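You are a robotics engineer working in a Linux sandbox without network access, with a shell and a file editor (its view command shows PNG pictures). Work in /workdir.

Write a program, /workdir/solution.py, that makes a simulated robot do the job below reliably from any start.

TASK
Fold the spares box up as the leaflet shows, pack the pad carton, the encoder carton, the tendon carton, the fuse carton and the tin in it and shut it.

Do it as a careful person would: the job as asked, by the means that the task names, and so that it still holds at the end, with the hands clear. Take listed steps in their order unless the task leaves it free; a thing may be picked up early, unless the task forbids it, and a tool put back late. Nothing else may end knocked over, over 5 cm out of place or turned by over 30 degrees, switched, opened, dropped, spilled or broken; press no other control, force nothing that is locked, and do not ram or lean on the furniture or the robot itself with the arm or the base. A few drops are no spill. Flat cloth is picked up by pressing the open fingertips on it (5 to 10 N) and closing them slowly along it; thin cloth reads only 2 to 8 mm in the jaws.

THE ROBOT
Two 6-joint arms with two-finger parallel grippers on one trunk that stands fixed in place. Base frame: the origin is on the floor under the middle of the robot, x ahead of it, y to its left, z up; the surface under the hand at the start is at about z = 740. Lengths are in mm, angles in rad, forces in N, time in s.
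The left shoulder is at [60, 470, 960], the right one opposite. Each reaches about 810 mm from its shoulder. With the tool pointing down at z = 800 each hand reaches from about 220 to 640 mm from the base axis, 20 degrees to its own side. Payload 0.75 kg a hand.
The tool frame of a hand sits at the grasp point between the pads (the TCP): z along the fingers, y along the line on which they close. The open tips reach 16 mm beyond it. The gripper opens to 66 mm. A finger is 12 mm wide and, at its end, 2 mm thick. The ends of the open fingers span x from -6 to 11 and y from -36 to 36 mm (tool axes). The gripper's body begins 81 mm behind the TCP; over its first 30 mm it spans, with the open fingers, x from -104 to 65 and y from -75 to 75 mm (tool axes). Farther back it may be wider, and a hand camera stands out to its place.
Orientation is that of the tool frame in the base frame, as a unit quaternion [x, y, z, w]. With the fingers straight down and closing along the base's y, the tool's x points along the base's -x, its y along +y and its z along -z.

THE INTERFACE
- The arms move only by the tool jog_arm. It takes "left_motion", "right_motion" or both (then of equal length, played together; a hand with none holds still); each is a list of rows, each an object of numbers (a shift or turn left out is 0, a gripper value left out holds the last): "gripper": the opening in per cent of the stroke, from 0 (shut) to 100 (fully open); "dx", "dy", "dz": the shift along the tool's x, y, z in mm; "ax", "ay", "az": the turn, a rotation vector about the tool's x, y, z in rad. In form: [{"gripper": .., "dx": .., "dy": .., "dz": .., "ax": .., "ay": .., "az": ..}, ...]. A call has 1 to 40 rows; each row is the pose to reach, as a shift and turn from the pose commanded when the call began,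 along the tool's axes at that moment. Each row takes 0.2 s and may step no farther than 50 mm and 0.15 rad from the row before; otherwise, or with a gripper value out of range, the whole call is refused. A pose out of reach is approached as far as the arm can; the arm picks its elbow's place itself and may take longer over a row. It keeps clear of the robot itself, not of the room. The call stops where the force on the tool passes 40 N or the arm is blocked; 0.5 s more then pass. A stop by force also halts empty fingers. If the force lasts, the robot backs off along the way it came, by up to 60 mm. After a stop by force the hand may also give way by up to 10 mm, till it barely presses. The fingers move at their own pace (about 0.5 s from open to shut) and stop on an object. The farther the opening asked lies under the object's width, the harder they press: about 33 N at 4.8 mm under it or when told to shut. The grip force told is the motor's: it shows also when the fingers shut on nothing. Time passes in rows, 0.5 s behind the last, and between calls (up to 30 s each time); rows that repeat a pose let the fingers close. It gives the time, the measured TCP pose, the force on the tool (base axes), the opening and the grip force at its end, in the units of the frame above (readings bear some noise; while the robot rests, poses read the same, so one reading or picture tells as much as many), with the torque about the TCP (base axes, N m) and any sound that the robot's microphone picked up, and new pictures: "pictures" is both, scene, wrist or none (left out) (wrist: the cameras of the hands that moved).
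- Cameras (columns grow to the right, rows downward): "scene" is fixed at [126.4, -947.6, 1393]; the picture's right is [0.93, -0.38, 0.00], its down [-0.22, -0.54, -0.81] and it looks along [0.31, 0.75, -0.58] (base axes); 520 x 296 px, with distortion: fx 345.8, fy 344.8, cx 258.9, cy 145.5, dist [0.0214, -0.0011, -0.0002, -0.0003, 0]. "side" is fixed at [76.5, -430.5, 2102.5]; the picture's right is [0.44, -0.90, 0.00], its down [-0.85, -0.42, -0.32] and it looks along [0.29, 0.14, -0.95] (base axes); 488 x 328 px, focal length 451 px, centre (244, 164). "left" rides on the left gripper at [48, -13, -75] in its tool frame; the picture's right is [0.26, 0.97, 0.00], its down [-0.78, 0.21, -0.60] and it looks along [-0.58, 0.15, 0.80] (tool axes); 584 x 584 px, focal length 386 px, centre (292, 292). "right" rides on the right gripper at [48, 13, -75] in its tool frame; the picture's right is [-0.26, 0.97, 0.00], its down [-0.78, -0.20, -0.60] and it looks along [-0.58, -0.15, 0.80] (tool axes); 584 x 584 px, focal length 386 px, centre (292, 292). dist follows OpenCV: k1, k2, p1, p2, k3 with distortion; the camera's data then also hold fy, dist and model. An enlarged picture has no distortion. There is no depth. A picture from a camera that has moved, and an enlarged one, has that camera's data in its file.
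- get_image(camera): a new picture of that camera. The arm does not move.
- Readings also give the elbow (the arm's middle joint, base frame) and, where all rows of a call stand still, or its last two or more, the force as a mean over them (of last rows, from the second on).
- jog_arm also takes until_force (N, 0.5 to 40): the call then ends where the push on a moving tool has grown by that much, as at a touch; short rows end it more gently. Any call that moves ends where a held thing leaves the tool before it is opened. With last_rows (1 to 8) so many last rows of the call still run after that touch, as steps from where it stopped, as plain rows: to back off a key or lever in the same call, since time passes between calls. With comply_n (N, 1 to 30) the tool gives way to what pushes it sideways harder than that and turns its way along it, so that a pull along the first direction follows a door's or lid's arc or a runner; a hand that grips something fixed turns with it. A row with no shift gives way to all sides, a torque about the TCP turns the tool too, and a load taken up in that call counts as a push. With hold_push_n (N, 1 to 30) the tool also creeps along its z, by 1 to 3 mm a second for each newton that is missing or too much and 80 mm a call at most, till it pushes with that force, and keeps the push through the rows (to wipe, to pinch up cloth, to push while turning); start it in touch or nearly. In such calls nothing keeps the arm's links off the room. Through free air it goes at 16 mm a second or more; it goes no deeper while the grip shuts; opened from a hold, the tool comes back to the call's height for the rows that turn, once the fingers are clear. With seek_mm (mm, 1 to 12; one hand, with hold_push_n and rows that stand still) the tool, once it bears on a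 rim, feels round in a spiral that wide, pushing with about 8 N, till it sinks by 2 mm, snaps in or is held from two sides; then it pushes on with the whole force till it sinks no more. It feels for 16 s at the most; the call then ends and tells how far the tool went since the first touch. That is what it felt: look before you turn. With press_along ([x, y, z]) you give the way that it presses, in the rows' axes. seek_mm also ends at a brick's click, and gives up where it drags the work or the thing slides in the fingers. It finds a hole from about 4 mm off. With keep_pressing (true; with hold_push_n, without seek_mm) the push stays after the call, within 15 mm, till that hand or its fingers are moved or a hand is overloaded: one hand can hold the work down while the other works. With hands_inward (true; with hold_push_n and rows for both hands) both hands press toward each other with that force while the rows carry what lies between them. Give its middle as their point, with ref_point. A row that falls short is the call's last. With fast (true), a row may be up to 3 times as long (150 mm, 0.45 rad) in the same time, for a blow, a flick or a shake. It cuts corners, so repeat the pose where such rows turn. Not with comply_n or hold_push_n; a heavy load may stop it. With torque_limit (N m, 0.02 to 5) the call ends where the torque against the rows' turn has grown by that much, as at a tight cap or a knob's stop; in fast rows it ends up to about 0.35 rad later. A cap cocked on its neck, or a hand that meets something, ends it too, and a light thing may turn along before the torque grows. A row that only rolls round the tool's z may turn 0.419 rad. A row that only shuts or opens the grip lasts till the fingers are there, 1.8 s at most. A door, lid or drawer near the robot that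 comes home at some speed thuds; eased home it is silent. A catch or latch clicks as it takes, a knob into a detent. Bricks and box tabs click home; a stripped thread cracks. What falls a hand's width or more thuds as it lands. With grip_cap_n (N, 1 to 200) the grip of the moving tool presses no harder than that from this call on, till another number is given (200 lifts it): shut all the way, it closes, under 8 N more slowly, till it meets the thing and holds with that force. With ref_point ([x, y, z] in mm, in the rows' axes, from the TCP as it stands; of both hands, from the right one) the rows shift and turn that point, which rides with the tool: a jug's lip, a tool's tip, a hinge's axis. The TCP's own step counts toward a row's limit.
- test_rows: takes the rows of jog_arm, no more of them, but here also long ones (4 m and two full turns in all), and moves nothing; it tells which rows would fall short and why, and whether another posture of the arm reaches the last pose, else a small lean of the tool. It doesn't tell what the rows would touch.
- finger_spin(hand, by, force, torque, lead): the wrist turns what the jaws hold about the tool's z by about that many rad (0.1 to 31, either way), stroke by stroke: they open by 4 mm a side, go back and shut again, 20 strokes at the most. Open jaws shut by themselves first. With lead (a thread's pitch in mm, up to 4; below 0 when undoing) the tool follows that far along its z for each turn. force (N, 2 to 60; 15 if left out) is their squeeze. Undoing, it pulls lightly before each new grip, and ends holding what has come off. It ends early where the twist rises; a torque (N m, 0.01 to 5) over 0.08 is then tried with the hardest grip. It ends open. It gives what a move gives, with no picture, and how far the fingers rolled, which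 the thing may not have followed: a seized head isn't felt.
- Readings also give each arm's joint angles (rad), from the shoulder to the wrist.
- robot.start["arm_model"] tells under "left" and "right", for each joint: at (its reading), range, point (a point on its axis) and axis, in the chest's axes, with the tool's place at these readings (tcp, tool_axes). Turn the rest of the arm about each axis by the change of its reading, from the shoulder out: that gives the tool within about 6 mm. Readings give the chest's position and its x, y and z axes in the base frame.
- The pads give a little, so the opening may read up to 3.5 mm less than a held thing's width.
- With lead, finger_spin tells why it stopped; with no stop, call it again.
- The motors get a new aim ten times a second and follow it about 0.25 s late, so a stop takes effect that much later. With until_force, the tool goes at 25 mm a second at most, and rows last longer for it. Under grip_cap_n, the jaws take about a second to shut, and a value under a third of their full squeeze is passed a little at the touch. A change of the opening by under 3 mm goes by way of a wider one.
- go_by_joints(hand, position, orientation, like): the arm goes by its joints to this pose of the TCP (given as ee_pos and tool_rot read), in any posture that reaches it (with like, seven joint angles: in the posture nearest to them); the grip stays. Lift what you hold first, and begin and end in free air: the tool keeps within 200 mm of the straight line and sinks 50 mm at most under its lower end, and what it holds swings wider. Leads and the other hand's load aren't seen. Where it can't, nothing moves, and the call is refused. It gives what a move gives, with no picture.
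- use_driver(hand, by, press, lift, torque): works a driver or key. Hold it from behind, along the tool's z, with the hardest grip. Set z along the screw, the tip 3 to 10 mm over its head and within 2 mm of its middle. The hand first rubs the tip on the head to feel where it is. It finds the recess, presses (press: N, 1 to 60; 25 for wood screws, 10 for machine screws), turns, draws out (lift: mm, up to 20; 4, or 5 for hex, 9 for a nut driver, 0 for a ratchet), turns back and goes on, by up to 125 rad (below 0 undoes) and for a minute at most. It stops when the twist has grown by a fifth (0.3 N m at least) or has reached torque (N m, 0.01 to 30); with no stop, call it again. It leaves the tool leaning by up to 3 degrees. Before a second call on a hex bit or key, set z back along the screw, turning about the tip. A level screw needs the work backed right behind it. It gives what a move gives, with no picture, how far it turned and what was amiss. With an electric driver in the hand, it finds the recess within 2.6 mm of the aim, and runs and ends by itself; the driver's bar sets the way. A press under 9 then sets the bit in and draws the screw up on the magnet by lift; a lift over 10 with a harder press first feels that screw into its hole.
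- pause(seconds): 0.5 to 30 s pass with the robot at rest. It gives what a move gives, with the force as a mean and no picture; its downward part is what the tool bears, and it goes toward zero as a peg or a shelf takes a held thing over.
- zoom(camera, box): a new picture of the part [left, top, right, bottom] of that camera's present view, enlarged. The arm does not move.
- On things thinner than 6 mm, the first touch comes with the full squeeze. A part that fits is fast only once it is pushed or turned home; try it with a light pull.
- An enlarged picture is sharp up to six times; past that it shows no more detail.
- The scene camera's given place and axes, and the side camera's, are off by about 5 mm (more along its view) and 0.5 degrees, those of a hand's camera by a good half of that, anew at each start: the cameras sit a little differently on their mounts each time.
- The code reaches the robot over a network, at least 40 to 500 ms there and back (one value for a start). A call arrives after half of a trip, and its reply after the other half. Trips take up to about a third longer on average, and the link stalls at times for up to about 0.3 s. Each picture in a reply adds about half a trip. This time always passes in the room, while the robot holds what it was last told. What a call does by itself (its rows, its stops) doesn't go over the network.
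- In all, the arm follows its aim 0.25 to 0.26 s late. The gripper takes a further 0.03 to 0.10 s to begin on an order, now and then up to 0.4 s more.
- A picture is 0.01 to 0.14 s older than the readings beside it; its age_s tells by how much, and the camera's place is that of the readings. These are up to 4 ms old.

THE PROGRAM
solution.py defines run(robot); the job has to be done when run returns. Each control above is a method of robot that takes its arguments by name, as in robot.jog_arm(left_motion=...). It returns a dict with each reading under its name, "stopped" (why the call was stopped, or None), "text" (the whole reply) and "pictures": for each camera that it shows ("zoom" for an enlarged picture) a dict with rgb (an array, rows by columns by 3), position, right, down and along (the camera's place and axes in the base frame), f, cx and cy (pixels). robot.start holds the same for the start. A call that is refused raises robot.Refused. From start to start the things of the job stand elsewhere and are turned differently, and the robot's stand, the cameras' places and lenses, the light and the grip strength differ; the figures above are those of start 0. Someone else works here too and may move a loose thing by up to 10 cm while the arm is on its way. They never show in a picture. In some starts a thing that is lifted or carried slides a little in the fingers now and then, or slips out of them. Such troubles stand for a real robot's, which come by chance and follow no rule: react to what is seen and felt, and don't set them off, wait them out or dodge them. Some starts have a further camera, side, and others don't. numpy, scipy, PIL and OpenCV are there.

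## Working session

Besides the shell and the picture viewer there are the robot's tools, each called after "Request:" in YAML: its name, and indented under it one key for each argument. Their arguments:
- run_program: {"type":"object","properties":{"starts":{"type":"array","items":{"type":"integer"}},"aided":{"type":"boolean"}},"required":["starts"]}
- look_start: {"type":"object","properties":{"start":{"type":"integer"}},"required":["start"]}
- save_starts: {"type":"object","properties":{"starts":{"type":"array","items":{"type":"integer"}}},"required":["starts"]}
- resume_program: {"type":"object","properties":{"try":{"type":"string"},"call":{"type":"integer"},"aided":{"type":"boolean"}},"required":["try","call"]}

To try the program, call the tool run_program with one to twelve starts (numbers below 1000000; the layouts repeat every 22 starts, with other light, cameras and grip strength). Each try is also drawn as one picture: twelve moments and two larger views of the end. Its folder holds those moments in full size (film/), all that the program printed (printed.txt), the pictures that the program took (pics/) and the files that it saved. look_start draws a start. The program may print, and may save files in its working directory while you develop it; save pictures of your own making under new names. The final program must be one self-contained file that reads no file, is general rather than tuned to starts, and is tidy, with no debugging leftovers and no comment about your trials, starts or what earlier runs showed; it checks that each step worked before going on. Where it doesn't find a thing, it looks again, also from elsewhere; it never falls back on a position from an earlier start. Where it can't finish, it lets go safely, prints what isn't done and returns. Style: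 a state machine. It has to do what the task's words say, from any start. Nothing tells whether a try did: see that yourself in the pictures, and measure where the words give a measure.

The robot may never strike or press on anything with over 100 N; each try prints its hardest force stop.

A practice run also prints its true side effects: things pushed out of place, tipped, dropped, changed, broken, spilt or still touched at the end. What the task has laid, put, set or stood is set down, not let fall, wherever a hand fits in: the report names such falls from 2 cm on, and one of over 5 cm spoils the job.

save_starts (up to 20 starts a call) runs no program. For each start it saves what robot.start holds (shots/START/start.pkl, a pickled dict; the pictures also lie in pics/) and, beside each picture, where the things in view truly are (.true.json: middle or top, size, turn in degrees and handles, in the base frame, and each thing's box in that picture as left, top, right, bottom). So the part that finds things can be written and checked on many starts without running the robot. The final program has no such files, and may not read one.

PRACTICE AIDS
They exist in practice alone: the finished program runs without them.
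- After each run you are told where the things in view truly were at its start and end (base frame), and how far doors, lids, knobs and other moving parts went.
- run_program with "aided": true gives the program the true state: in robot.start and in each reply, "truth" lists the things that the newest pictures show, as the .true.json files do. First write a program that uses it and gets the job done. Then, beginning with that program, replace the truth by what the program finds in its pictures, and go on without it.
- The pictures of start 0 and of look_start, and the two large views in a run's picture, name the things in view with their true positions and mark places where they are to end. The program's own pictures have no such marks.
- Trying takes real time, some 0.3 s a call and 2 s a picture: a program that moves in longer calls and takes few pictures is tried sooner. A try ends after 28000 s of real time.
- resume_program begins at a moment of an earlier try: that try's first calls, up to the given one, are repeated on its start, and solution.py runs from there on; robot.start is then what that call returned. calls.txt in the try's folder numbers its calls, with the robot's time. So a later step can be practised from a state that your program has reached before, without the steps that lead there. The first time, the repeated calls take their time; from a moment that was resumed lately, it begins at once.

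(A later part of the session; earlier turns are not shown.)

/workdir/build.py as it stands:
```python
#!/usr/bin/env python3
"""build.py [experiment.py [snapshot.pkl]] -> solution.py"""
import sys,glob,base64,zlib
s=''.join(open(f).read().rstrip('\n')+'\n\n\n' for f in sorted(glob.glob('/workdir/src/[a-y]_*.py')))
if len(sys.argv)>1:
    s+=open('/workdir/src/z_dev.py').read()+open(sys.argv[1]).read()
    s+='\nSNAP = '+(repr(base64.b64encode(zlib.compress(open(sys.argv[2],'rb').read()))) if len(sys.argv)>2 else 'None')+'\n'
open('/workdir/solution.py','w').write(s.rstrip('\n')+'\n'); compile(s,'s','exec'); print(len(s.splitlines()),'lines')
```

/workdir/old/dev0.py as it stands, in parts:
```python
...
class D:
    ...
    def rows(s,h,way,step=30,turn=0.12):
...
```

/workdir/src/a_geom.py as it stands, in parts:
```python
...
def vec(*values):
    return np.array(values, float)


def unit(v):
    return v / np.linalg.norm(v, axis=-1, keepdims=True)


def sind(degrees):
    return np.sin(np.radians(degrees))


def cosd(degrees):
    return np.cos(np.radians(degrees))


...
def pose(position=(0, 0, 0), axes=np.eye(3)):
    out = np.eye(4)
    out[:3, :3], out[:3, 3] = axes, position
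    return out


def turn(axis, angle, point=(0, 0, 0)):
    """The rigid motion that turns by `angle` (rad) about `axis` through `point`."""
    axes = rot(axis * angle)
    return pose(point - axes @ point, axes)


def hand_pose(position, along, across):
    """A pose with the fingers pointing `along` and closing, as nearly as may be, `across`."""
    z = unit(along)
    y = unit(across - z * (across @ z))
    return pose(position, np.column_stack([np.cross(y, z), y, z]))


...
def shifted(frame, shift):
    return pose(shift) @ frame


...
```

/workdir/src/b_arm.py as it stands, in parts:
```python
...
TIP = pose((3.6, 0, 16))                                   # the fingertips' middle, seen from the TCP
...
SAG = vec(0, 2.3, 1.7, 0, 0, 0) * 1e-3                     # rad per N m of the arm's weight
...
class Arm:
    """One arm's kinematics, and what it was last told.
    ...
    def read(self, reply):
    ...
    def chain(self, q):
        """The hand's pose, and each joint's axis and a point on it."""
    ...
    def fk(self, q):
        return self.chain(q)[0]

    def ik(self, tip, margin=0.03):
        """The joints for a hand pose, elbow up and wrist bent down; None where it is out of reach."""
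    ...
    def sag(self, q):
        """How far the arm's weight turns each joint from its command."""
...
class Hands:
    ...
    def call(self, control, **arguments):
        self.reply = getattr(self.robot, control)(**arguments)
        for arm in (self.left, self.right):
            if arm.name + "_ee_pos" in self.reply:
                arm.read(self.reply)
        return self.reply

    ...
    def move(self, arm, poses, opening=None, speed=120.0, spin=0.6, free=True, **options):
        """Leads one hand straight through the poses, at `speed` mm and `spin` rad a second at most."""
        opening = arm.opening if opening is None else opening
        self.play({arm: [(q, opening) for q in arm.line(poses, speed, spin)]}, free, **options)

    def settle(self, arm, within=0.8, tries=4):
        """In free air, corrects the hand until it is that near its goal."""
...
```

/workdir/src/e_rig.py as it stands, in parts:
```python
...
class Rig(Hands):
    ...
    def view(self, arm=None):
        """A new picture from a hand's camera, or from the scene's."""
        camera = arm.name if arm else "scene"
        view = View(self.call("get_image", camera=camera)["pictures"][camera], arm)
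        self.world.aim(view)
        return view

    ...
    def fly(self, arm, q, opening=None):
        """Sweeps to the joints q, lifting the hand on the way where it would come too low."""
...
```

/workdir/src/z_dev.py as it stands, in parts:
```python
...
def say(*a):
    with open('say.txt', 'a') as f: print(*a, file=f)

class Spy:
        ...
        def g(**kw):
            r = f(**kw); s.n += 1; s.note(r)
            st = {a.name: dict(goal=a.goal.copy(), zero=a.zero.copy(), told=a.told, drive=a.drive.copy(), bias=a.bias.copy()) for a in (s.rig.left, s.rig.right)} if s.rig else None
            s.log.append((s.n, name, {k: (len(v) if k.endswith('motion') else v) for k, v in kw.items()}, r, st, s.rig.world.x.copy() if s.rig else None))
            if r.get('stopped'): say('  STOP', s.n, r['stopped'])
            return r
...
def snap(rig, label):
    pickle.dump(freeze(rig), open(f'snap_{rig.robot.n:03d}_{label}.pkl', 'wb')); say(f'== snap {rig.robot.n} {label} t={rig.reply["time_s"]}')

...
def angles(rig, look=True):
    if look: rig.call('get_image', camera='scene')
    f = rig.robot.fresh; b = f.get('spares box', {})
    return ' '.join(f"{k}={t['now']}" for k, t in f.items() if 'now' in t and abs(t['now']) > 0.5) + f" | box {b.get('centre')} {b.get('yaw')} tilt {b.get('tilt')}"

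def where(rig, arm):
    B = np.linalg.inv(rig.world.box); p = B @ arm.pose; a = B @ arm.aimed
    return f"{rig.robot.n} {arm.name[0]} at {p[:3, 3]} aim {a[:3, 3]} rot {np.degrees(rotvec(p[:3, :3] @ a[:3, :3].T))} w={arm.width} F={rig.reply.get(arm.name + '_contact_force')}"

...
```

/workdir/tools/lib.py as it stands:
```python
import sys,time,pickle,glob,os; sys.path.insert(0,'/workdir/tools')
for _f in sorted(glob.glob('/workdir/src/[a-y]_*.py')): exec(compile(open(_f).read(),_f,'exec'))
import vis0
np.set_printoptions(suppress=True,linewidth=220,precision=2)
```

```bash
cd /workdir && cat runs/008_start4/say.txt runs/008_start19/say.txt; tail -3 runs/008_start4/calls.txt; ls runs/008_start4
```

```text
(np.int64(361), np.int64(365))
(np.int64(244), np.int64(246))
(np.int64(33), np.int64(34))
5 (np.int64(104), np.int64(115)) [ 1.3  5.1 -0.3] [-0.6  0.   0.2  2.4 -1.4  5.1] [ 1.1 -0.4  2.7] miss [ -0.9   7.8 -10.1   5.2   7.4   0.4] [-1.  1.  1. -1. -1. -1.]
7 (np.int64(100), np.int64(106)) [ 3.4  3.3 -0.2] [-0.8  0.   0.1  2.4 -1.3  4.8] [ 0.  -0.4  3.6] miss [ 0.7 -0.5  6.4 -0.3 -4.4  6.8] [ 1. -1.  1. -1. -1. -1.]
9 (np.int64(86), np.int64(87)) [ 4.6  2.  -0.1] [-0.8 -0.2  0.2  2.3 -1.2  4.6] [ 0.  -1.4  5.5] miss [ 2.9  4.   1.2  0.5  2.5 -1.4] [ 1.  1. -1. -1. -1.  1.]
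11 (np.int64(133), np.int64(132)) [ 4.2  2.2 -0.1] [-0.8 -0.2  0.2  2.3 -1.3  4.6] [-0.1 -1.1  5.2] miss [  0.9   3.   -1.9 -14.    7.6  17.5] [-1. -1.  1.  1. -1.  1.]
13 (np.int64(179), np.int64(193)) [ 3.9  2.1 -0.1] [-0.8 -0.2  0.3  2.3 -1.2  4.6] [-0.4 -1.1  5.6] miss [-0.2 -3.2 11.7 -8.3 -8.   2.6] [-1.  1.  1.  1.  1. -1.]
15 (np.int64(289), np.int64(290)) [ 3.6  2.  -0.1] [-0.8 -0.3  0.4  2.4 -1.2  4.6] [-0.5 -1.1  5.6] miss [ 0.6 -1.5  8.5 -2.2 -5.2  2.3] [-1.  1. -1. -1.  1. -1.]
17 (np.int64(158), np.int64(161)) [ 3.7  1.9 -0.1] [-0.8 -0.3  0.3  2.4 -1.2  4.6] [-0.5 -1.1  5.5] miss [-0.4  6.9  3.8 -0.1 -2.1 -6.6] [-1.  1.  1.  1. -1.  1.]
19 (np.int64(127), np.int64(133)) [ 3.5  1.9 -0.1] [-0.8 -0.3  0.4  2.4 -1.2  4.6] [-0.5 -1.   5.4] miss [ 0.5  5.1  6.2 -4.4  0.5 -0.4] [ 1.  1.  1. -1. -1. -1.]
22 (np.int64(251), np.int64(251)) [-0.9  6.2  0.4] [ 0.   0.1  0.1 -3.   0.9 -0.1] [-2.9  0.1 -1.5] miss [  1.1   2.9   9.  -10.2   4.4  10.4] [ 1.  1.  1.  1. -1. -1.]
24 (np.int64(229), np.int64(232)) [-0.7  6.   0.4] [ 0.3  0.1  0.2 -3.   0.7  0. ] [-1.5  1.1 -0.8] miss [ 2.   0.5  5.3 -6.  -8.3 -2.9] [-1.  1. -1.  1.  1.  1.]
26 (np.int64(160), np.int64(170)) [-0.5  5.7  0.4] [ 0.4  0.2  0.1 -3.   0.7  0. ] [-1.4  1.5 -1.2] miss [ 6.5 -3.2 -0.  -4.2  8.7  8. ] [ 1.  1. -1. -1. -1. -1.]
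28 (np.int64(87), np.int64(90)) [-0.4  5.6  0.4] [ 0.4  0.2  0.1 -3.   0.6  0. ] [-1.1  1.5 -1.2] miss [ 0.7 -1.3  9.7 -1.9 -6.1  0.1] [-1.  1.  1.  1.  1.  1.]
30 (np.int64(119), np.int64(119)) [-0.2  5.6  0.4] [ 0.4  0.3 -0.  -3.   0.7  0.1] [-0.8  1.8 -1.6] miss [10.2  2.1  0.9  5.2  2.5  3.4] [ 1.  1. -1. -1.  1.  1.]
32 (np.int64(320), np.int64(329)) [0.1 5.3 0.3] [ 0.4  0.3 -0.1 -3.   0.7  0. ] [-0.8  1.8 -1.4] miss [-0.2  6.6  1.6  0.2 -1.3  5.3] [ 1. -1.  1. -1. -1. -1.]
34 (np.int64(106), np.int64(112)) [0.1 5.3 0.3] [ 0.4  0.3 -0.1 -3.   0.8  0. ] [-0.8  1.8 -1.5] miss [ 2.1 -1.8  6.   0.7  2.   8.3] [-1. -1.  1. -1. -1. -1.]
36 (np.int64(173), np.int64(182)) [0.  5.4 0.3] [ 0.4  0.3 -0.1 -3.   0.8  0. ] [-0.7  1.8 -1.4] miss [ -2.3  -8.   15.8 -21.4  -3.3  20.6] [-1.  1. -1.  1. -1. -1.]
[ 261.8  285.3    0.6    0.1    0.1    0.1    0.1    0.1    0.1    0.1    0.1    0.1    0.1    0.1    0.1    0.1    0.4    0.8    1.1    0.5    0.6    5.1    0.5    0.8    1.1    0.4    0.6    5.
  285.3  174.5  252.8    0.7    3.     4.   275.8  154.4  218.7    0.6    3.     4.  2924.7 3710.4 1262.     3.4    2.9    2.4  206.8  210.3  170.9    0.8    0.7    0.7]
== snap 37 end t=88.0
(np.int64(360), np.int64(362))
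(np.int64(289), np.int64(291))
(np.int64(84), np.int64(85))
5 (np.int64(127), np.int64(127)) [-1.4 -0.3 -0.3] [ 0.3 -0.   0.1 -0.1  0.4  0.3] [-1.   0.9  1.5] miss [ 5.1  2.3  4.4  6.6  7.3 -1.5] [ 1.  1.  1. -1. -1.  1.]
7 (np.int64(119), np.int64(122)) [-1.6  0.1 -0.3] [ 0.2 -0.1  0.2 -0.   0.2  0.2] [-0.4 -0.1  0.5] miss [-0.8  0.4  4.2  3.1 -5.6 -0.2] [-1.  1. -1.  1.  1.  1.]
9 (np.int64(153), np.int64(158)) [-1.   0.  -0.3] [ 0.  -0.2  0.3 -0.   0.1  0. ] [-0.6 -1.7  0.6] miss [-1.6  4.2 11.   1.1 -0.6  2.9] [-1.  1.  1. -1.  1. -1.]
11 (np.int64(125), np.int64(129)) [-1.5 -0.2 -0.3] [ 0.  -0.2  0.3  0.   0.2  0. ] [-0.9 -2.1  0.6] miss [ 0.8  2.3  6.9  9.5 -0.8 -4.8] [ 1. -1.  1. -1. -1. -1.]
13 (np.int64(130), np.int64(137)) [-1.6  0.3 -0.3] [ 0.1 -0.2  0.1  0.   0.4  0.1] [-0.9 -2.4  0.9] miss [ 0.5  3.8 -3.2  7.3  4.  -0.6] [-1. -1.  1. -1. -1. -1.]
15 (np.int64(83), np.int64(83)) [-1.8  0.3 -0.3] [ 0.1 -0.2  0.1  0.   0.4  0.1] [-0.8 -2.5  1. ] miss [-2.3  5.7 -9.9 -3.8 14.7 -1.6] [-1.  1. -1.  1.  1. -1.]
17 (np.int64(180), np.int64(189)) [-1.7  0.4 -0.3] [ 0.1 -0.1  0.1 -0.   0.4  0.1] [-1.  -2.4  0.9] miss [-5.  -0.   3.4 -2.4  2.9 -5.4] [-1. -1.  1.  1.  1.  1.]
19 (np.int64(199), np.int64(203)) [-1.2  0.4 -0.3] [ 0.1 -0.1 -0.  -0.1  0.4  0.1] [-0.9 -2.3  1. ] miss [ 3.4  3.9  0.5 -2.3 -7.5 -2.3] [-1.  1. -1.  1. -1.  1.]
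22 (np.int64(267), np.int64(265)) [-0.1 -0.8 -0.5] [-0.5 -0.1  0.1  0.4  0.6 -2.8] [ 0.5 -2.5  3.4] miss [  2.3  14.4  -0.3  17.4  -7.5 -20.2] [ 1.  1. -1.  1. -1. -1.]
24 (np.int64(278), np.int64(279)) [-0.2 -0.9 -0.5] [-0.2 -0.2  0.3  0.2  0.2 -2.5] [ 1.8 -3.1  4. ] miss [-2.5  4.2 -1.1 -7.2  0.4  4.3] [-1.  1. -1.  1.  1. -1.]
26 (np.int64(260), np.int64(265)) [-0.4 -0.8 -0.4] [-0.1 -0.   0.2  0.2  0.1 -2.3] [ 2.  -2.6  3.2] miss [-3.2  3.3 -5.9 -9.5  3.5 -1.7] [-1.  1. -1.  1.  1.  1.]
28 (np.int64(240), np.int64(257)) [-0.4 -0.9 -0.4] [-0.1 -0.1  0.2  0.2  0.  -2.3] [ 2.  -2.6  3.4] miss [ 1.9  8.6 -3.9  0.2  2.5 -7. ] [ 1. -1. -1. -1. -1.  1.]
30 (np.int64(78), np.int64(88)) [-0.4 -0.9 -0.4] [-0.1 -0.1  0.2  0.2  0.1 -2.3] [ 2.  -2.7  3.3] miss [ -2.2  -0.5  -1.  -15.1   7.7  11.1] [-1. -1.  1.  1. -1.  1.]
32 (np.int64(88), np.int64(88)) [-0.4 -0.9 -0.4] [-0.  -0.1  0.2  0.2  0.  -2.3] [ 2.  -2.6  3.3] miss [  0.   -0.1  12.7 -12.2  -0.6  11.6] [ 1.  1.  1. -1. -1. -1.]
34 (np.int64(214), np.int64(227)) [-0.5 -0.9 -0.4] [-0.  -0.1  0.3  0.2 -0.  -2.3] [ 2.  -2.5  3.3] miss [-1.4  1.4 -0.2  4.2  5.6 -5.5] [-1.  1. -1.  1.  1. -1.]
36 (np.int64(181), np.int64(186)) [-0.6 -0.9 -0.4] [ 0.  -0.2  0.3  0.2 -0.1 -2.3] [ 2.  -2.6  3.4] miss [  7.9   8.1 -13.8  -0.7  10.6   1.5] [ 1.  1. -1. -1.  1. -1.]
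[ 263.1  272.8    0.6    0.1    0.1    0.1    0.1    0.1    0.1    0.1    0.1    0.1    0.1    0.1    0.1    0.1    0.5    1.1    1.3    0.6    0.6    5.     0.6    0.9    1.2    0.4    0.6    5.
  280.6  170.3  295.2    0.5    3.     4.   298.3  183.2  216.     0.6    3.     4.  2867.9 3620.9 1109.     3.5    2.9    2.3  203.3  213.7  169.1    0.8    0.7    0.7]
== snap 37 end t=86.7
35 81.1 s jog_arm
36 81.3 s get_image
37 88.0 s jog_arm
calls.txt
film
film.png
log.pkl
pics
printed.txt
say.txt
snap_037_end.pkl
solution.py
```

```bash
cd /workdir && cat >> src/z_dev.py <<'E'
def finger(B, point, along, across, opening, side=1):
    """hand pose such that the finger on the `side` of `across` has its tip (inner edge) at point; box frame"""
    h = hand_pose(vec(*point), along, across)
    return B @ shifted(h, -h[:3, 1] * side * opening / 2)

def pick(arm, T, near=None):
    """T or T rolled by 180"""
    c = [(t, arm.ik(t)) for t in (T, T @ turn(Z, np.pi))]
    c = [(t, q) for t, q in c if q is not None]
    return min(c, key=lambda c: abs(c[1][5]))[0]

E
cat > ex/p1.py <<'E'
def experiment(g):
    L,R,w=g.left,g.right,g.world; B=w.box
    al=unit(vec(0.2,-0.45,-1))
    H=pick(L,B@hand_pose((0,45,2.5),al,X))
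    g.fly(L,L.ik(shifted(H,Z*80)),0)
    g.move(L,[shifted(H,Z*8)]); g.settle(L); say(where(g,L))
    g.move(L,[shifted(H,-Z*10)],speed=40); say(where(g,L))
    t=35; al=vec(sind(t),0,-cosd(t)); op=40
    def F(u,z): return pick(R,finger(B,(u,-20,z),al,-X,op))
    g.fly(R,R.ik(F(-145,80)),op)
    g.move(R,[F(-142,8)]); g.settle(R); say(where(g,R))
    g.move(R,[F(-142,-2)],speed=30); say(where(g,R)); g.view(R)
    snap(g,'down')
    g.move(R,[F(-127,-2)],speed=20,free=False); say(where(g,R)); say(angles(g)); g.view(R)
    def arc(a,r): return F(-81.4-r*cosd(a),1.25+r*sind(a))
    g.move(R,[arc(a,46) for a in (0,5,10,15)],speed=20,free=False); say(where(g,R)); say(angles(g)); g.view(R)
    g.move(R,[arc(a,46) for a in (25,35,45)],speed=20,free=False); say(where(g,R)); say(angles(g)); g.view(R)
    g.move(R,[F(-150,35)],speed=40,free=False); say(where(g,R)); say(angles(g)); g.view(R)
    g.call('pause',seconds=5); say(angles(g))
E
./build.py ex/p1.py runs/008_start4/snap_037_end.pkl
```

```text
805 lines
```

Request:
resume_program:
  try: "008_start4"
  call: 37
  aided: true

```text
start 4: the program crashed; ended at 109 s after 15 calls; force stops 0; side effects: spares box is still touched; picture: runs/009_start4/film.png
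truly, at the start (base frame, mm): spares box middle [492.0, -37.0, 741.0], turned -173.0 degrees; pad carton middle [297.0, 30.0, 749.0], turned -177.0 degrees; spares box inside top [493.0, -38.0, 743.0], turned -173.0 degrees; encoder carton middle [364.0, 302.0, 750.0], turned -13.0 degrees; tendon carton middle [441.0, 218.0, 749.0], turned -11.0 degrees; fuse carton middle [581.0, 275.0, 749.0], turned 168.0 degrees; tin middle [582.0, 161.0, 749.0], turned 108.0 degrees; spares box inner wall middle [472.0, 132.0, 741.0], turned to -0.0 degrees (shut 90.0, open 0.0); spares box right side middle [386.0, -50.0, 741.0], turned to -0.0 degrees (shut 90.0, open 0.0); spares box right front ear middle [373.0, 62.0, 741.0], turned to -0.0 degrees (shut 90.0, open 0.0); spares box wall top middle [475.0, 103.0, 741.0], turned to -0.0 degrees (shut 90.0, open 0.0); spares box front wall middle [479.0, 75.0, 741.0], turned to -0.0 degrees (shut 90.0, open 0.0); spares box right back ear middle [400.0, -161.0, 741.0], turned to 0.0 degrees (shut 90.0, open 0.0); spares box left front ear middle [585.0, 88.0, 741.0], turned to -0.0 degrees (shut 90.0, open 0.0); spares box back wall middle [506.0, -148.0, 741.0], turned to -0.0 degrees (shut 90.0, open 0.0); spares box right lid wing middle [423.0, -269.0, 741.0], turned to 0.0 degrees (shut 90.0, open 0.0)
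truly, at the end (base frame, mm): spares box middle [496.0, -41.0, 741.0], turned -173.0 degrees; pad carton middle [297.0, 30.0, 749.0], turned -177.0 degrees; spares box inside top [496.0, -43.0, 743.0], turned -173.0 degrees; encoder carton middle [364.0, 302.0, 750.0], turned -13.0 degrees; tendon carton middle [441.0, 218.0, 749.0], turned -11.0 degrees; fuse carton middle [581.0, 275.0, 749.0], turned 168.0 degrees; tin middle [582.0, 161.0, 749.0], turned 108.0 degrees; spares box right side middle [390.0, -54.0, 742.0], turned to 0.0 degrees (shut 90.0, open 0.0); spares box front wall middle [483.0, 71.0, 742.0], turned to 0.0 degrees (shut 90.0, open 0.0); spares box wall top middle [479.0, 99.0, 742.0], turned to -0.0 degrees (shut 90.0, open 0.0); spares box right back ear middle [403.0, -165.0, 742.0], turned to 0.0 degrees (shut 90.0, open 0.0); spares box left side middle [603.0, -28.0, 742.0], turned to 0.1 degrees (shut 90.0, open 0.0); spares box inner wall middle [476.0, 128.0, 742.0], turned to -0.0 degrees (shut 90.0, open 0.0); spares box right front ear middle [377.0, 58.0, 742.0], turned to 0.0 degrees (shut 90.0, open 0.0); spares box left front ear middle [589.0, 84.0, 742.0], turned to 0.0 degrees (shut 90.0, open 0.0); spares box back wall middle [510.0, -152.0, 741.0], turned to 0.0 degrees (shut 90.0, open 0.0)
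truly, parts that move: spares box inner wall turns from 90 (shut) to 0 (open) degrees: -0 at the start, -0 to -0 on the way, -0 at the end; spares box right side turns from 90 (shut) to 0 (open) degrees: -0 at the start, -0 to -0 on the way, 0 at the end; spares box right front ear turns from 90 (shut) to 0 (open) degrees: -0 at the start, -0 to -0 on the way, 0 at the end; spares box wall top turns from 90 (shut) to 0 (open) degrees: -0 at the start, -0 to -0 on the way, -0 at the end; spares box front wall turns from 90 (shut) to 0 (open) degrees: -0 at the start, -0 to -0 on the way, 0 at the end; spares box right back ear turns from 90 (shut) to 0 (open) degrees: 0 at the start, 0 to 0 on the way, 0 at the end; spares box left front ear turns from 90 (shut) to 0 (open) degrees: -0 at the start, -0 to -0 on the way, 0 at the end; spares box back wall turns from 90 (shut) to 0 (open) degrees: -0 at the start, -0 to -0 on the way, 0 at the end
Traceback (most recent call last):
  File "solution.py", line 768, in run
    try: experiment(rig)
         ~~~~~~~~~~^^^^^
  File "solution.py", line 797, in experiment
    snap(g,'down')
    ~~~~^^^^^^^^^^
  File "solution.py", line 738, in snap
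    pickle.dump(freeze(rig), open(f'snap_{rig.robot.n:03d}_{label}.pkl', 'wb')); say(f'== snap {rig.robot.n} {label} t={rig.reply["time_s"]}')
                                                                                                                        ~~~~~~~~~^^^^^^^^^^
KeyError: 'time_s'

Traceback (most recent call last):
  File "solution.py", line 771, in run
    snap(rig, 'end')
    ~~~~^^^^^^^^^^^^
  File "solution.py", line 738, in snap
    pickle.dump(freeze(rig), open(f'snap_{rig.robot.n:03d}_{label}.pkl', 'wb')); say(f'== snap {rig.robot.n} {label} t={rig.reply["time_s"]}')
                                                                                                                        ~~~~~~~~~^^^^^^^^^^
KeyError: 'time_s'
```

```bash
cd /workdir && cat runs/009_start4/say.txt | head -8; sed -i 's/t={rig.reply\["time_s"\]}/t={rig.reply.get("time_s")}/' src/z_dev.py; cat runs/009_start4/calls.txt | tail -16; ls runs/009_start4 runs/009_start4/pics
```

```text
43 l at [ 0.4 46.1  9.7] aim [ 0.  45.  10.5] rot [0.1 0.2 0.4] w=0.0 F=[7.2, -4.7, -7.4]
44 l at [ 3.9 41.7  4.1] aim [ 0.  45.  -7.5] rot [-0.8 -0.7  0.3] w=0.0 F=[-11.1, 11.0, 12.4]
50 r at [-126.8  -19.2   19. ] aim [-125.6  -20.    19.5] rot [0.1 0.3 0.1] w=39.9 F=[5.3, 10.4, -8.9]
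51 r at [-125.9  -20.8   13. ] aim [-125.6  -20.     9.5] rot [-0.4 -0.1  0. ] w=39.6 F=[-10.1, -17.0, 15.1]
Traceback (most recent call last):
  File "solution.py", line 768, in run
    try: experiment(rig)
         ~~~~~~~~~~^^^^^
37 88.0 s jog_arm
38 91.4 s jog_arm
39 92.7 s jog_arm
40 93.6 s jog_arm
41 94.5 s jog_arm
42 95.4 s jog_arm
43 96.3 s jog_arm
44 97.6 s jog_arm
45 102.0 s jog_arm
46 103.5 s jog_arm
47 104.4 s jog_arm
48 105.3 s jog_arm
49 106.2 s jog_arm
50 107.1 s jog_arm
51 108.2 s jog_arm
52 108.4 s get_image
runs/009_start4:
calls.txt
film
film.png
pics
printed.txt
say.txt
snap_052_down.pkl
snap_052_end.pkl
solution.py

runs/009_start4/pics:
068_right.json
068_right.png
```

```bash
cd /workdir && cat > tools/stiff.py <<'E'
exec(open('/workdir/tools/lib.py').read())
np.set_printoptions(precision=3)
for run,s in (('008_start4',4),('008_start19',19)):
  st=pickle.load(open(f'shots/{s}/start.pkl','rb')); log=pickle.load(open(f'runs/{run}/log.pkl','rb'))
  for h in('left','right'):
    A=Arm(st,h); rows=[]; last=None
    for n,name,kw,r,S,x in log:
        if name!='jog_arm' or h+'_motion' not in kw: continue
        A.read(r); qc=A.ik(S[h]['told']@TIP,margin=-1)
        if qc is None: continue
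        tip,ax,pt=A.chain(A.motors); F=np.array(r[h+'_contact_force']); M=np.array(r[h+'_ft_torque'])
        tau=np.cross(ax,(A.tcp[:3,3]-pt)/1000)@F+ax@M
        rows.append((tau,qc-A.motors,A.sag(A.motors)/np.maximum(SAG,1e-9),S[h]['drive']))
    T,E,G,D=map(np.array,zip(*rows))
    print(run,h,len(T))
    for j in range(6):
        Xm=np.column_stack([E[:,j],G[:,j]]); c,*_=np.linalg.lstsq(Xm,T[:,j],rcond=None)
        print('  j',j,c,'res',np.std(T[:,j]-Xm@c).round(3),'sd',T[:,j].std().round(2),'tau*drive',np.mean(T[:,j]*D[:,j]).round(2), 'E',(E[:,j]*1e3).round(0))
E
python3 tools/stiff.py
```

```text
008_start4 left 10
  j 0 [9.853 0.   ] res 1.046 sd 1.05 tau*drive -0.13 E [-5.  2. -5. -4. -4. -7.  3. -5. -1.  0.]
  j 1 [-31.08   -0.092] res 0.914 sd 1.02 tau*drive -0.53 E [-21.  -0.  -3.  -3.  -2.  -8. -40. -27.   2. -18.]
  j 2 [-242.501   -0.772] res 1.504 sd 3.02 tau*drive -2.95 E [  3.  -5. -20. -16.  -6. -16.   2.  -2. -32.   4.]
  j 3 [-6.11  0.  ] res 0.331 sd 0.33 tau*drive -0.01 E [ 3. 13.  9.  1.  5. -8. -3. -4. 24.  3.]
  j 4 [54.403  0.   ] res 2.188 sd 2.23 tau*drive 0.66 E [ -5.  -9.  13. -13.  11.   2.  -3.  -7.  -1.  -2.]
  j 5 [-0.402  0.   ] res 0.069 sd 0.07 tau*drive -0.03 E [ -2. -13.   5. -11.   2.  -1.  -8. -11. -23.   4.]
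008_start4 right 9
  j 0 [2.915 0.   ] res 1.027 sd 1.03 tau*drive -0.12 E [-2.  2.  0. -4. -3. -4. -3.  2.  5.]
  j 1 [-90.488  -0.216] res 1.083 sd 1.58 tau*drive -1.36 E [-13. -30.  -7. -34.   3.  -2.  -6.  -2. -16.]
  j 2 [-180.322   -0.442] res 1.42 sd 2.44 tau*drive -2.3 E [ 14.  -2. -17.   6.  -7. -23.   1.  -1. -16.]
  j 3 [14.782  0.   ] res 0.335 sd 0.35 tau*drive 0.18 E [-8. -3. -4. 17. 11. -1.  3.  1.  7.]
  j 4 [29.166  0.   ] res 1.546 sd 1.57 tau*drive 0.37 E [-12.  -0.  -7. -12.  13.  10.  -2.  -5.   6.]
  j 5 [-5.441  0.   ] res 0.052 sd 0.07 tau*drive 0.01 E [ -3.  -9.   4. -15.  -5.  -5.   9.  -2.   4.]
008_start19 left 10
  j 0 [105.451   0.   ] res 1.178 sd 1.24 tau*drive -0.45 E [-9.  1. -1.  0.  1. -1.  3. -2. -5. -3.]
  j 1 [-83.837  -0.177] res 0.856 sd 1.43 tau*drive -0.92 E [-19. -12.  -5.  -7. -43. -30.  -0.  -5. -15. -24.]
  j 2 [-262.51    -0.478] res 1.832 sd 2.51 tau*drive -2.47 E [ -6. -14. -14.  -9. -12.   5.  -8. -15.  -2.  -0.]
  j 3 [-4.011  0.   ] res 0.274 sd 0.27 tau*drive -0.07 E [ -1. -14.  10.  12.  -3.  18.   9.  -1.  -2.   5.]
  j 4 [15.434  0.   ] res 1.6 sd 1.61 tau*drive 0.74 E [ -1.   3.   4.   1.  -7. -12.  -4.  -1.  -6.   8.]
  j 5 [-3.091  0.   ] res 0.076 sd 0.08 tau*drive -0.03 E [ -9.  18.  -7.   4.  10.  -9. -14.   3.  -4.   7.]
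008_start19 right 9
  j 0 [-125.474    0.   ] res 1.027 sd 1.12 tau*drive -0.07 E [-2. -2. -1.  2. -4. -1.  2. -6.  8.]
  j 1 [-37.308  -0.028] res 1.096 sd 1.22 tau*drive -0.43 E [ -7.  -5.  -9. -36. -33.  -9. -28.  -4. -23.]
  j 2 [-313.537   -0.436] res 1.507 sd 2.97 tau*drive -2.67 E [ -1. -19.  -7.  -3.   8.  -6.   2. -15.   4.]
  j 3 [-6.882  0.   ] res 0.341 sd 0.35 tau*drive -0.05 E [-10.  -0.  -4. -12. -10.   7.   5.   5.  -5.]
  j 4 [37.07  0.  ] res 2.228 sd 2.24 tau*drive 0.25 E [-12.  10.   5.  -4.  -9. -10.   2.   3.   7.]
  j 5 [-6.469  0.   ] res 0.077 sd 0.08 tau*drive -0.02 E [ 4.  3. -5.  2. -2. -1.  8.  5. -2.]
```

```bash
cd /workdir && cat > ex/p1.py <<'E'
def experiment(g):
    L,R,w=g.left,g.right,g.world
    w.x[:2]+=(4,-4); B=w.box
    t=35; al=vec(sind(t),0,-cosd(t)); op=40
    def F(u,z): return pick(R,finger(B,(u,-20,z),al,-X,op))
    g.move(R,[F(-125,-2)],speed=20,free=False); say(where(g,R)); say(angles(g)); g.view(R)
    def arc(a,r): return F(-81.4-r*cosd(a),1.25+r*sind(a))
    g.move(R,[arc(a,44) for a in (0,5,10,15)],speed=20,free=False); say(where(g,R)); say(angles(g)); g.view(R)
    g.move(R,[arc(a,44) for a in (25,35,45)],speed=20,free=False); say(where(g,R)); say(angles(g)); g.view(R)
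    g.move(R,[F(-150,35)],speed=40,free=False); say(where(g,R)); say(angles(g)); g.view(R)
    g.call('pause',seconds=5); say(angles(g))
E
./build.py ex/p1.py runs/009_start4/snap_052_down.pkl
```

```text
797 lines
```

Request:
resume_program:
  try: "009_start4"
  call: 52
  aided: true

```text
start 4: the program ran to its end; ended at 124 s after 14 calls; force stops 0; side effects: spares box is still touched; picture: runs/010_start4/film.png
truly, at the start (base frame, mm): spares box middle [492.0, -37.0, 741.0], turned -173.0 degrees; pad carton middle [297.0, 30.0, 749.0], turned -177.0 degrees; spares box inside top [493.0, -38.0, 743.0], turned -173.0 degrees; encoder carton middle [364.0, 302.0, 750.0], turned -13.0 degrees; tendon carton middle [441.0, 218.0, 749.0], turned -11.0 degrees; fuse carton middle [581.0, 275.0, 749.0], turned 168.0 degrees; tin middle [582.0, 161.0, 749.0], turned 108.0 degrees; spares box inner wall middle [472.0, 132.0, 741.0], turned to -0.0 degrees (shut 90.0, open 0.0); spares box right side middle [386.0, -50.0, 741.0], turned to -0.0 degrees (shut 90.0, open 0.0); spares box right front ear middle [373.0, 62.0, 741.0], turned to -0.0 degrees (shut 90.0, open 0.0); spares box wall top middle [475.0, 103.0, 741.0], turned to -0.0 degrees (shut 90.0, open 0.0); spares box front wall middle [479.0, 75.0, 741.0], turned to -0.0 degrees (shut 90.0, open 0.0); spares box right back ear middle [400.0, -161.0, 741.0], turned to 0.0 degrees (shut 90.0, open 0.0); spares box left front ear middle [585.0, 88.0, 741.0], turned to -0.0 degrees (shut 90.0, open 0.0); spares box back wall middle [506.0, -148.0, 741.0], turned to -0.0 degrees (shut 90.0, open 0.0); spares box right lid wing middle [423.0, -269.0, 741.0], turned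 to 0.0 degrees (shut 90.0, open 0.0)
truly, at the end (base frame, mm): spares box middle [498.0, -41.0, 741.0], turned -172.0 degrees; pad carton middle [297.0, 30.0, 749.0], turned -177.0 degrees; spares box inside top [498.0, -43.0, 743.0], turned -172.0 degrees; encoder carton middle [364.0, 302.0, 750.0], turned -13.0 degrees; tendon carton middle [441.0, 218.0, 749.0], turned -11.0 degrees; fuse carton middle [581.0, 275.0, 749.0], turned 168.0 degrees; tin middle [582.0, 161.0, 749.0], turned 108.0 degrees; spares box front wall middle [483.0, 70.0, 742.0], turned to 0.0 degrees (shut 90.0, open 0.0); spares box right side middle [392.0, -55.0, 742.0], turned to 0.0 degrees (shut 90.0, open 0.0); spares box wall top middle [480.0, 99.0, 742.0], turned to -0.0 degrees (shut 90.0, open 0.0); spares box right back ear middle [407.0, -166.0, 742.0], turned to 0.0 degrees (shut 90.0, open 0.0); spares box left side middle [604.0, -27.0, 742.0], turned to 0.1 degrees (shut 90.0, open 0.0); spares box inner wall middle [476.0, 127.0, 742.0], turned to -0.0 degrees (shut 90.0, open 0.0); spares box right front ear middle [377.0, 56.0, 742.0], turned to 0.0 degrees (shut 90.0, open 0.0); spares box left front ear middle [589.0, 84.0, 742.0], turned to 0.0 degrees (shut 90.0, open 0.0); spares box back wall middle [513.0, -152.0, 741.0], turned to 0.0 degrees (shut 90.0, open 0.0)
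truly, parts that move: spares box inner wall turns from 90 (shut) to 0 (open) degrees: -0 at the start, -0 to -0 on the way, -0 at the end; spares box right side turns from 90 (shut) to 0 (open) degrees: -0 at the start, -0 to -0 on the way, 0 at the end; spares box right front ear turns from 90 (shut) to 0 (open) degrees: -0 at the start, -0 to -0 on the way, 0 at the end; spares box wall top turns from 90 (shut) to 0 (open) degrees: -0 at the start, -0 to -0 on the way, -0 at the end; spares box front wall turns from 90 (shut) to 0 (open) degrees: -0 at the start, -0 to -0 on the way, 0 at the end; spares box right back ear turns from 90 (shut) to 0 (open) degrees: 0 at the start, 0 to 0 on the way, 0 at the end; spares box left front ear turns from 90 (shut) to 0 (open) degrees: -0 at the start, -0 to -0 on the way, 0 at the end; spares box back wall turns from 90 (shut) to 0 (open) degrees: -0 at the start, -0 to -0 on the way, 0 at the end
```

```bash
cd /workdir && cat > tools/mos.py <<'E'
import sys,glob,cv2,numpy as np
# mos.py run pattern [cols] [width] [first] [last] [crop x0 y0 x1 y1]
run=glob.glob(f'/workdir/runs/{sys.argv[1]}*')[0]; fs=sorted(glob.glob(f'{run}/{sys.argv[2]}'))
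a=[int(x) for x in sys.argv[3:]]+[None]*9; cols=a[0] or 3; W=a[1] or 450; fs=fs[a[2]:a[3]]
ims=[]
for f in fs:
    im=cv2.imread(f)
    if a[4] is not None: im=im[a[5]:a[7],a[4]:a[6]]
    im=cv2.resize(im,(W,int(W*im.shape[0]/im.shape[1])),interpolation=cv2.INTER_AREA if im.shape[1]>W else cv2.INTER_CUBIC); cv2.putText(im,f.split('/')[-1][:-4],(3,14),0,0.45,(0,255,255),1); ims.append(im)
H=max(i.shape[0] for i in ims); ims=[np.pad(i,((0,H-i.shape[0]),(0,0),(0,0))) for i in ims]
while len(ims)%cols: ims.append(ims[0]*0)
cv2.imwrite('/workdir/out/a.png',np.vstack([np.hstack(ims[i:i+cols]) for i in range(0,len(ims),cols)]))
E
cat runs/010*/say.txt; python3 tools/mos.py 010 'pics/*.png' 4 390
```

```text
53 r at [-121.4   -9.2   13.2] aim [-108.6  -20.     9.5] rot [-0.6 -0.2  2. ] w=40.4 F=[-17.8, -18.3, 19.3]
 | box [496.0, -41.0, 741.0] -173.0 tilt 0
56 r at [-108.5  -21.5   22.6] aim [-107.5  -20.    24.1] rot [-0.5  0.  -0.1] w=40.1 F=[0.1, 0.8, -7.1]
 | box [498.0, -41.0, 741.0] -172.0 tilt 0
59 r at [-95.7 -20.4  43.2] aim [-96.1 -20.   43.8] rot [-0.1 -0.2 -0.2] w=40.1 F=[-0.2, -1.3, -8.4]
 | box [498.0, -41.0, 741.0] -172.0 tilt 0
62 r at [-134.   -21.5   45.5] aim [-133.6  -20.    46.5] rot [-0.3  0.  -0.2] w=40.1 F=[7.1, 13.4, -8.0]
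 | box [498.0, -41.0, 741.0] -172.0 tilt 0
 | box [498.0, -41.0, 741.0] -172.0 tilt 0
== snap 66 end t=None
```

View /workdir/out/a.png

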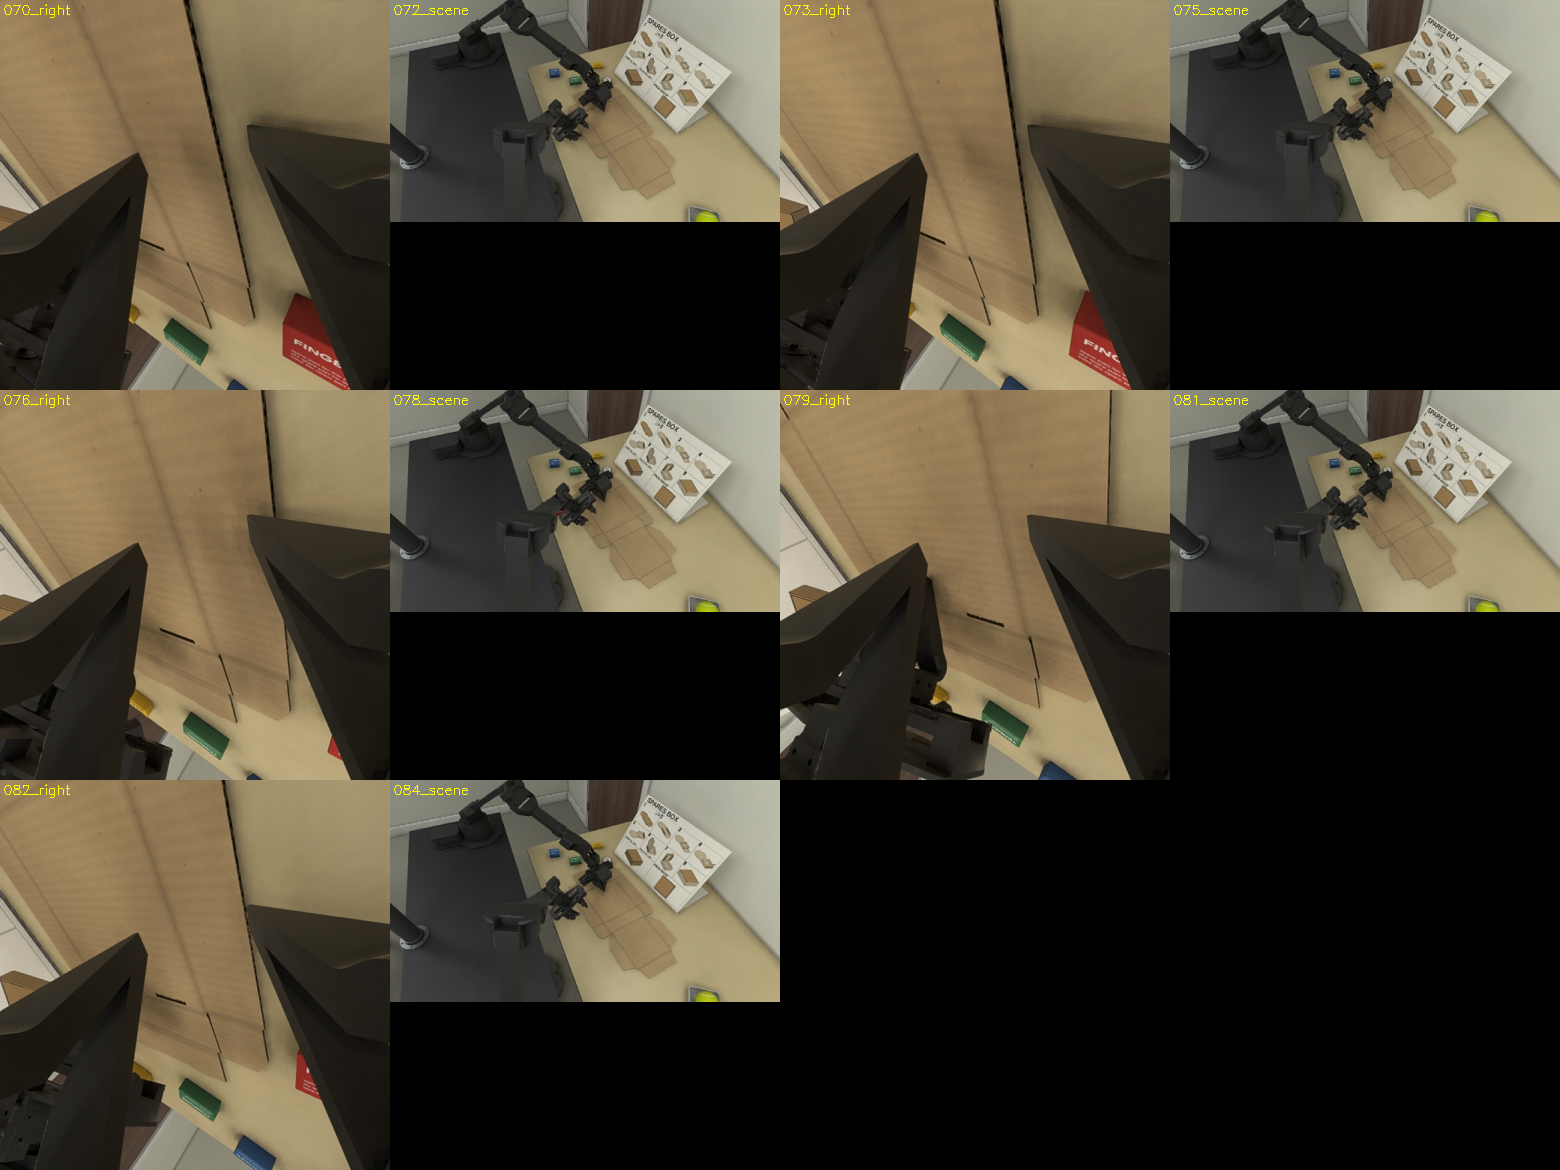

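```bash
cd /workdir && cat > ex/p2.py <<'E'
def experiment(g):
    L,R,w=g.left,g.right,g.world
    B=w.box
    def rec(tag): say(tag,where(g,R))
    for al,ac,P in ((-Z,X,(-150,-200,0)),):
        H=pick(R,B@hand_pose(P,al,ac))
        g.move(R,[shifted(R.aimed,Z*40)],opening=0)
        g.fly(R,R.ik(shifted(H,Z*70)),0)
        g.move(R,[shifted(H,Z*6)]); g.settle(R); rec('above')
        for d in (2,0,-2,-5,-10,-15,-20,-25):
            g.move(R,[shifted(H,Z*d)],speed=20,free=False); rec(d)
        rad=unit((H[:3,3]-R.shoulder)*(1,1,0)); tan=np.cross(Z,rad); say(rad,tan)
        for d in (5,10,20,30,20,10,0,-10,-20,0):
            g.move(R,[shifted(H,-Z*25+tan*d)],speed=30,free=False); rec(('t',d))
        for d in (4,8,12,0,-4,-8,0):
            g.move(R,[shifted(H,-Z*25+rad*d)],speed=30,free=False); rec(('r',d))
        for d in (-20,-15,-10,-5,-2,0,2,5):
            g.move(R,[shifted(H,Z*d)],speed=20,free=False); rec(d)
E
./build.py ex/p2.py runs/010_start4/snap_066_end.pkl
```

```text
804 lines
```

Request:
resume_program:
  try: "010_start4"
  call: 66

```text
start 4: the program ran to its end; ended at 136 s after 11 calls; force stops 1, the hardest at 40 N; side effects: spares box is still touched; picture: runs/011_start4/film.png
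truly, at the start (base frame, mm): spares box middle [492.0, -37.0, 741.0], turned -173.0 degrees; pad carton middle [297.0, 30.0, 749.0], turned -177.0 degrees; spares box inside top [493.0, -38.0, 743.0], turned -173.0 degrees; encoder carton middle [364.0, 302.0, 750.0], turned -13.0 degrees; tendon carton middle [441.0, 218.0, 749.0], turned -11.0 degrees; fuse carton middle [581.0, 275.0, 749.0], turned 168.0 degrees; tin middle [582.0, 161.0, 749.0], turned 108.0 degrees; spares box inner wall middle [472.0, 132.0, 741.0], turned to -0.0 degrees (shut 90.0, open 0.0); spares box right side middle [386.0, -50.0, 741.0], turned to -0.0 degrees (shut 90.0, open 0.0); spares box right front ear middle [373.0, 62.0, 741.0], turned to -0.0 degrees (shut 90.0, open 0.0); spares box wall top middle [475.0, 103.0, 741.0], turned to -0.0 degrees (shut 90.0, open 0.0); spares box front wall middle [479.0, 75.0, 741.0], turned to -0.0 degrees (shut 90.0, open 0.0); spares box right back ear middle [400.0, -161.0, 741.0], turned to 0.0 degrees (shut 90.0, open 0.0); spares box left front ear middle [585.0, 88.0, 741.0], turned to -0.0 degrees (shut 90.0, open 0.0); spares box back wall middle [506.0, -148.0, 741.0], turned to -0.0 degrees (shut 90.0, open 0.0); spares box right lid wing middle [423.0, -269.0, 741.0], turned to 0.0 degrees (shut 90.0, open 0.0)
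truly, at the end (base frame, mm): spares box middle [498.0, -42.0, 741.0], turned -172.0 degrees; pad carton middle [297.0, 30.0, 749.0], turned -177.0 degrees; spares box inside top [499.0, -43.0, 743.0], turned -172.0 degrees; encoder carton middle [364.0, 302.0, 750.0], turned -13.0 degrees; tendon carton middle [441.0, 218.0, 749.0], turned -11.0 degrees; fuse carton middle [581.0, 275.0, 749.0], turned 168.0 degrees; tin middle [582.0, 161.0, 749.0], turned 108.0 degrees; spares box front wall middle [484.0, 70.0, 742.0], turned to 0.0 degrees (shut 90.0, open 0.0); spares box right lid wing middle [432.0, -275.0, 742.0], turned to 0.0 degrees (shut 90.0, open 0.0); spares box right back ear middle [407.0, -166.0, 742.0], turned to 0.0 degrees (shut 90.0, open 0.0); spares box right side middle [392.0, -56.0, 742.0], turned to 0.0 degrees (shut 90.0, open 0.0); spares box left side middle [605.0, -27.0, 742.0], turned to 0.1 degrees (shut 90.0, open 0.0); spares box inner wall middle [476.0, 127.0, 742.0], turned to -0.0 degrees (shut 90.0, open 0.0); spares box right front ear middle [378.0, 56.0, 742.0], turned to 0.0 degrees (shut 90.0, open 0.0); spares box left front ear middle [590.0, 84.0, 742.0], turned to 0.0 degrees (shut 90.0, open 0.0); spares box lid middle [527.0, -259.0, 742.0], turned to -0.0 degrees (shut 90.0, open 0.0)
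truly, parts that move: spares box inner wall turns from 90 (shut) to 0 (open) degrees: -0 at the start, -0 to -0 on the way, -0 at the end; spares box right side turns from 90 (shut) to 0 (open) degrees: -0 at the start, -0 to -0 on the way, 0 at the end; spares box right front ear turns from 90 (shut) to 0 (open) degrees: -0 at the start, -0 to -0 on the way, 0 at the end; spares box wall top turns from 90 (shut) to 0 (open) degrees: -0 at the start, -0 to -0 on the way, -0 at the end; spares box front wall turns from 90 (shut) to 0 (open) degrees: -0 at the start, -0 to -0 on the way, 0 at the end; spares box right back ear turns from 90 (shut) to 0 (open) degrees: 0 at the start, 0 to 0 on the way, 0 at the end; spares box left front ear turns from 90 (shut) to 0 (open) degrees: -0 at the start, -0 to -0 on the way, 0 at the end; spares box back wall turns from 90 (shut) to 0 (open) degrees: -0 at the start, -0 to -0 on the way, 0 at the end
d(H,Z*d)],speed=20,free=False); rec(d)
    ~~~~~~^^^^^^^^^^^^^^^^^^^^^^^^^^^^^^^^^^^^^^^^
  File "solution.py", line 285, in move
    self.play({arm: [(q, opening) for q in arm.line(poses, speed, spin)]}, free, **options)
    ~~~~~~~~~^^^^^^^^^^^^^^^^^^^^^^^^^^^^^^^^^^^^^^^^^^^^^^^^^^^^^^^^^^^^^^^^^^^^^^^^^^^^^^
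  File "solution.py", line 275, in play
    raise Trouble(reply["stopped"] or "a pose was out of reach")
<run_path>.Trouble: stopped in row 2 (right hand): the force on the tool passed its limit at 40 N (the readings are from after the stop); the commanded pose is now the measured one
```

```bash
cd /workdir && cat > tools/stiff2.py <<'E'
exec(open('/workdir/tools/lib.py').read())
run=glob.glob(f'runs/{sys.argv[1]}*')[0]; s=int(run.split('start')[1]); h=sys.argv[2]
st=pickle.load(open(f'shots/{s}/start.pkl','rb')); log=pickle.load(open(f'{run}/log.pkl','rb'))
A=Arm(st,h)
for n,name,kw,r,S,x in log:
    if name!='jog_arm' or h+'_motion' not in kw: continue
    A.read(r); qc=A.ik(S[h]['told']@TIP,margin=-1)
    tip,ax,pt=A.chain(A.motors); F=np.array(r[h+'_contact_force']); M=np.array(r[h+'_ft_torque'])
    tau=np.cross(ax,(A.tcp[:3,3]-pt)/1000)@F+ax@M
    A.zero=S[h]['zero']; p=A.pose[:3,3]; a=A.fk(S[h]['goal'])[:3,3]; A.zero=np.zeros(6)
    print(n,(p-Z*740).round(1),(a-p).round(1),'e',((qc+A.sag(A.motors)-A.motors)*1e3).round(0),'tau',tau.round(2),F)
print(np.cross(ax,(tip[:3,3]-pt)/1000))
E
python3 tools/stiff2.py 011 right
```

```text
67 [365.4 -72.6  86.1] [0.7 0.2 0.4] e [  2. -16. -10.  -3.   6.   8.] tau [-0.53  3.54  2.2   0.4  -0.14 -0.09] [ 1.1 -1.2 -7.5]
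68 [ 371.5 -253.7   70.2] [ 1.3  0.6 -0.2] e [ -4. -15.   7.   5.   3.  -3.] tau [ 0.32  0.62 -3.54 -0.04 -2.7  -0.06] [ 9.4  7.3 -6.6]
69 [ 369.9 -253.6    4.5] [2.8 0.6 1.5] e [-5. 13.  3.  2. -1. -5.] tau [-0.26 -2.11 -2.29 -0.03 -0.5   0.05] [3.8 2.  4.2]
70 [ 373.3 -252.4    5.2] [-0.6 -0.7  0.8] e [ -4.   2. -10.   1.   4.  -1.] tau [-0.1   1.95  3.19  0.12  1.1   0.06] [-5.8 -4.2 -2.2]
71 [ 372.8 -252.8    6.8] [-0.1 -0.3 -0.8] e [ -4. -16.   6.   2.  -0.   0.] tau [-0.29  1.75 -1.65 -0.04 -1.76  0.01] [ 6.1  3.3 -9.1]
72 [ 372.2 -253.4    6.2] [ 0.6  0.3 -0.2] e [ -5. -12.   7.   3.  -4.   1.] tau [ 0.05  0.06 -3.5   0.13 -1.88  0.09] [ 8.8  6.6 -5. ]
73 [ 371.6 -254.8    0.9] [1.1 1.7 1.1] e [-2. 11.  6.  2. -6. -2.] tau [ 0.4  -2.04 -1.35  0.18  0.03  0.03] [0.7 1.9 5.4]
74 [ 370.9 -254.9    0. ] [ 1.8  1.8 -0. ] e [ -2.  14.   6.   1. -11.  -2.] tau [ 0.06 -2.81 -0.88  0.1   0.56  0.04] [-0.8 -0.2  8.8]
75 [ 371.  -254.9   -0. ] [ 1.7  1.8 -2. ] e [ -3.  19.   5.   2. -17.  -2.] tau [ 0.09 -4.71 -1.67  0.17  0.65  0.1 ] [-1.2 -0.2 14. ]
76 [ 371.1 -254.9   -0.1] [ 1.6  1.9 -4.9] e [ -2.  27.   4.   2. -23.  -2.] tau [-0.09 -6.21  0.19  0.14  2.18  0.1 ] [-7.2 -4.9 22. ]
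77 [ 369.1 -254.8    0.2] [  3.7   1.7 -10.2] e [ -5.  44.  -6.   1. -35.  -2.] tau [ 0.15 -0.24  0.32  0.04  0.48  0.  ] [-0.9 -0.1  1.9]
[[-0.21  0.31  0.  ]
 [-0.18 -0.13 -0.37]
 [-0.37 -0.26 -0.18]
 [-0.09  0.11 -0.01]
 [-0.17 -0.13  0.01]
 [-0.   -0.    0.  ]]
```

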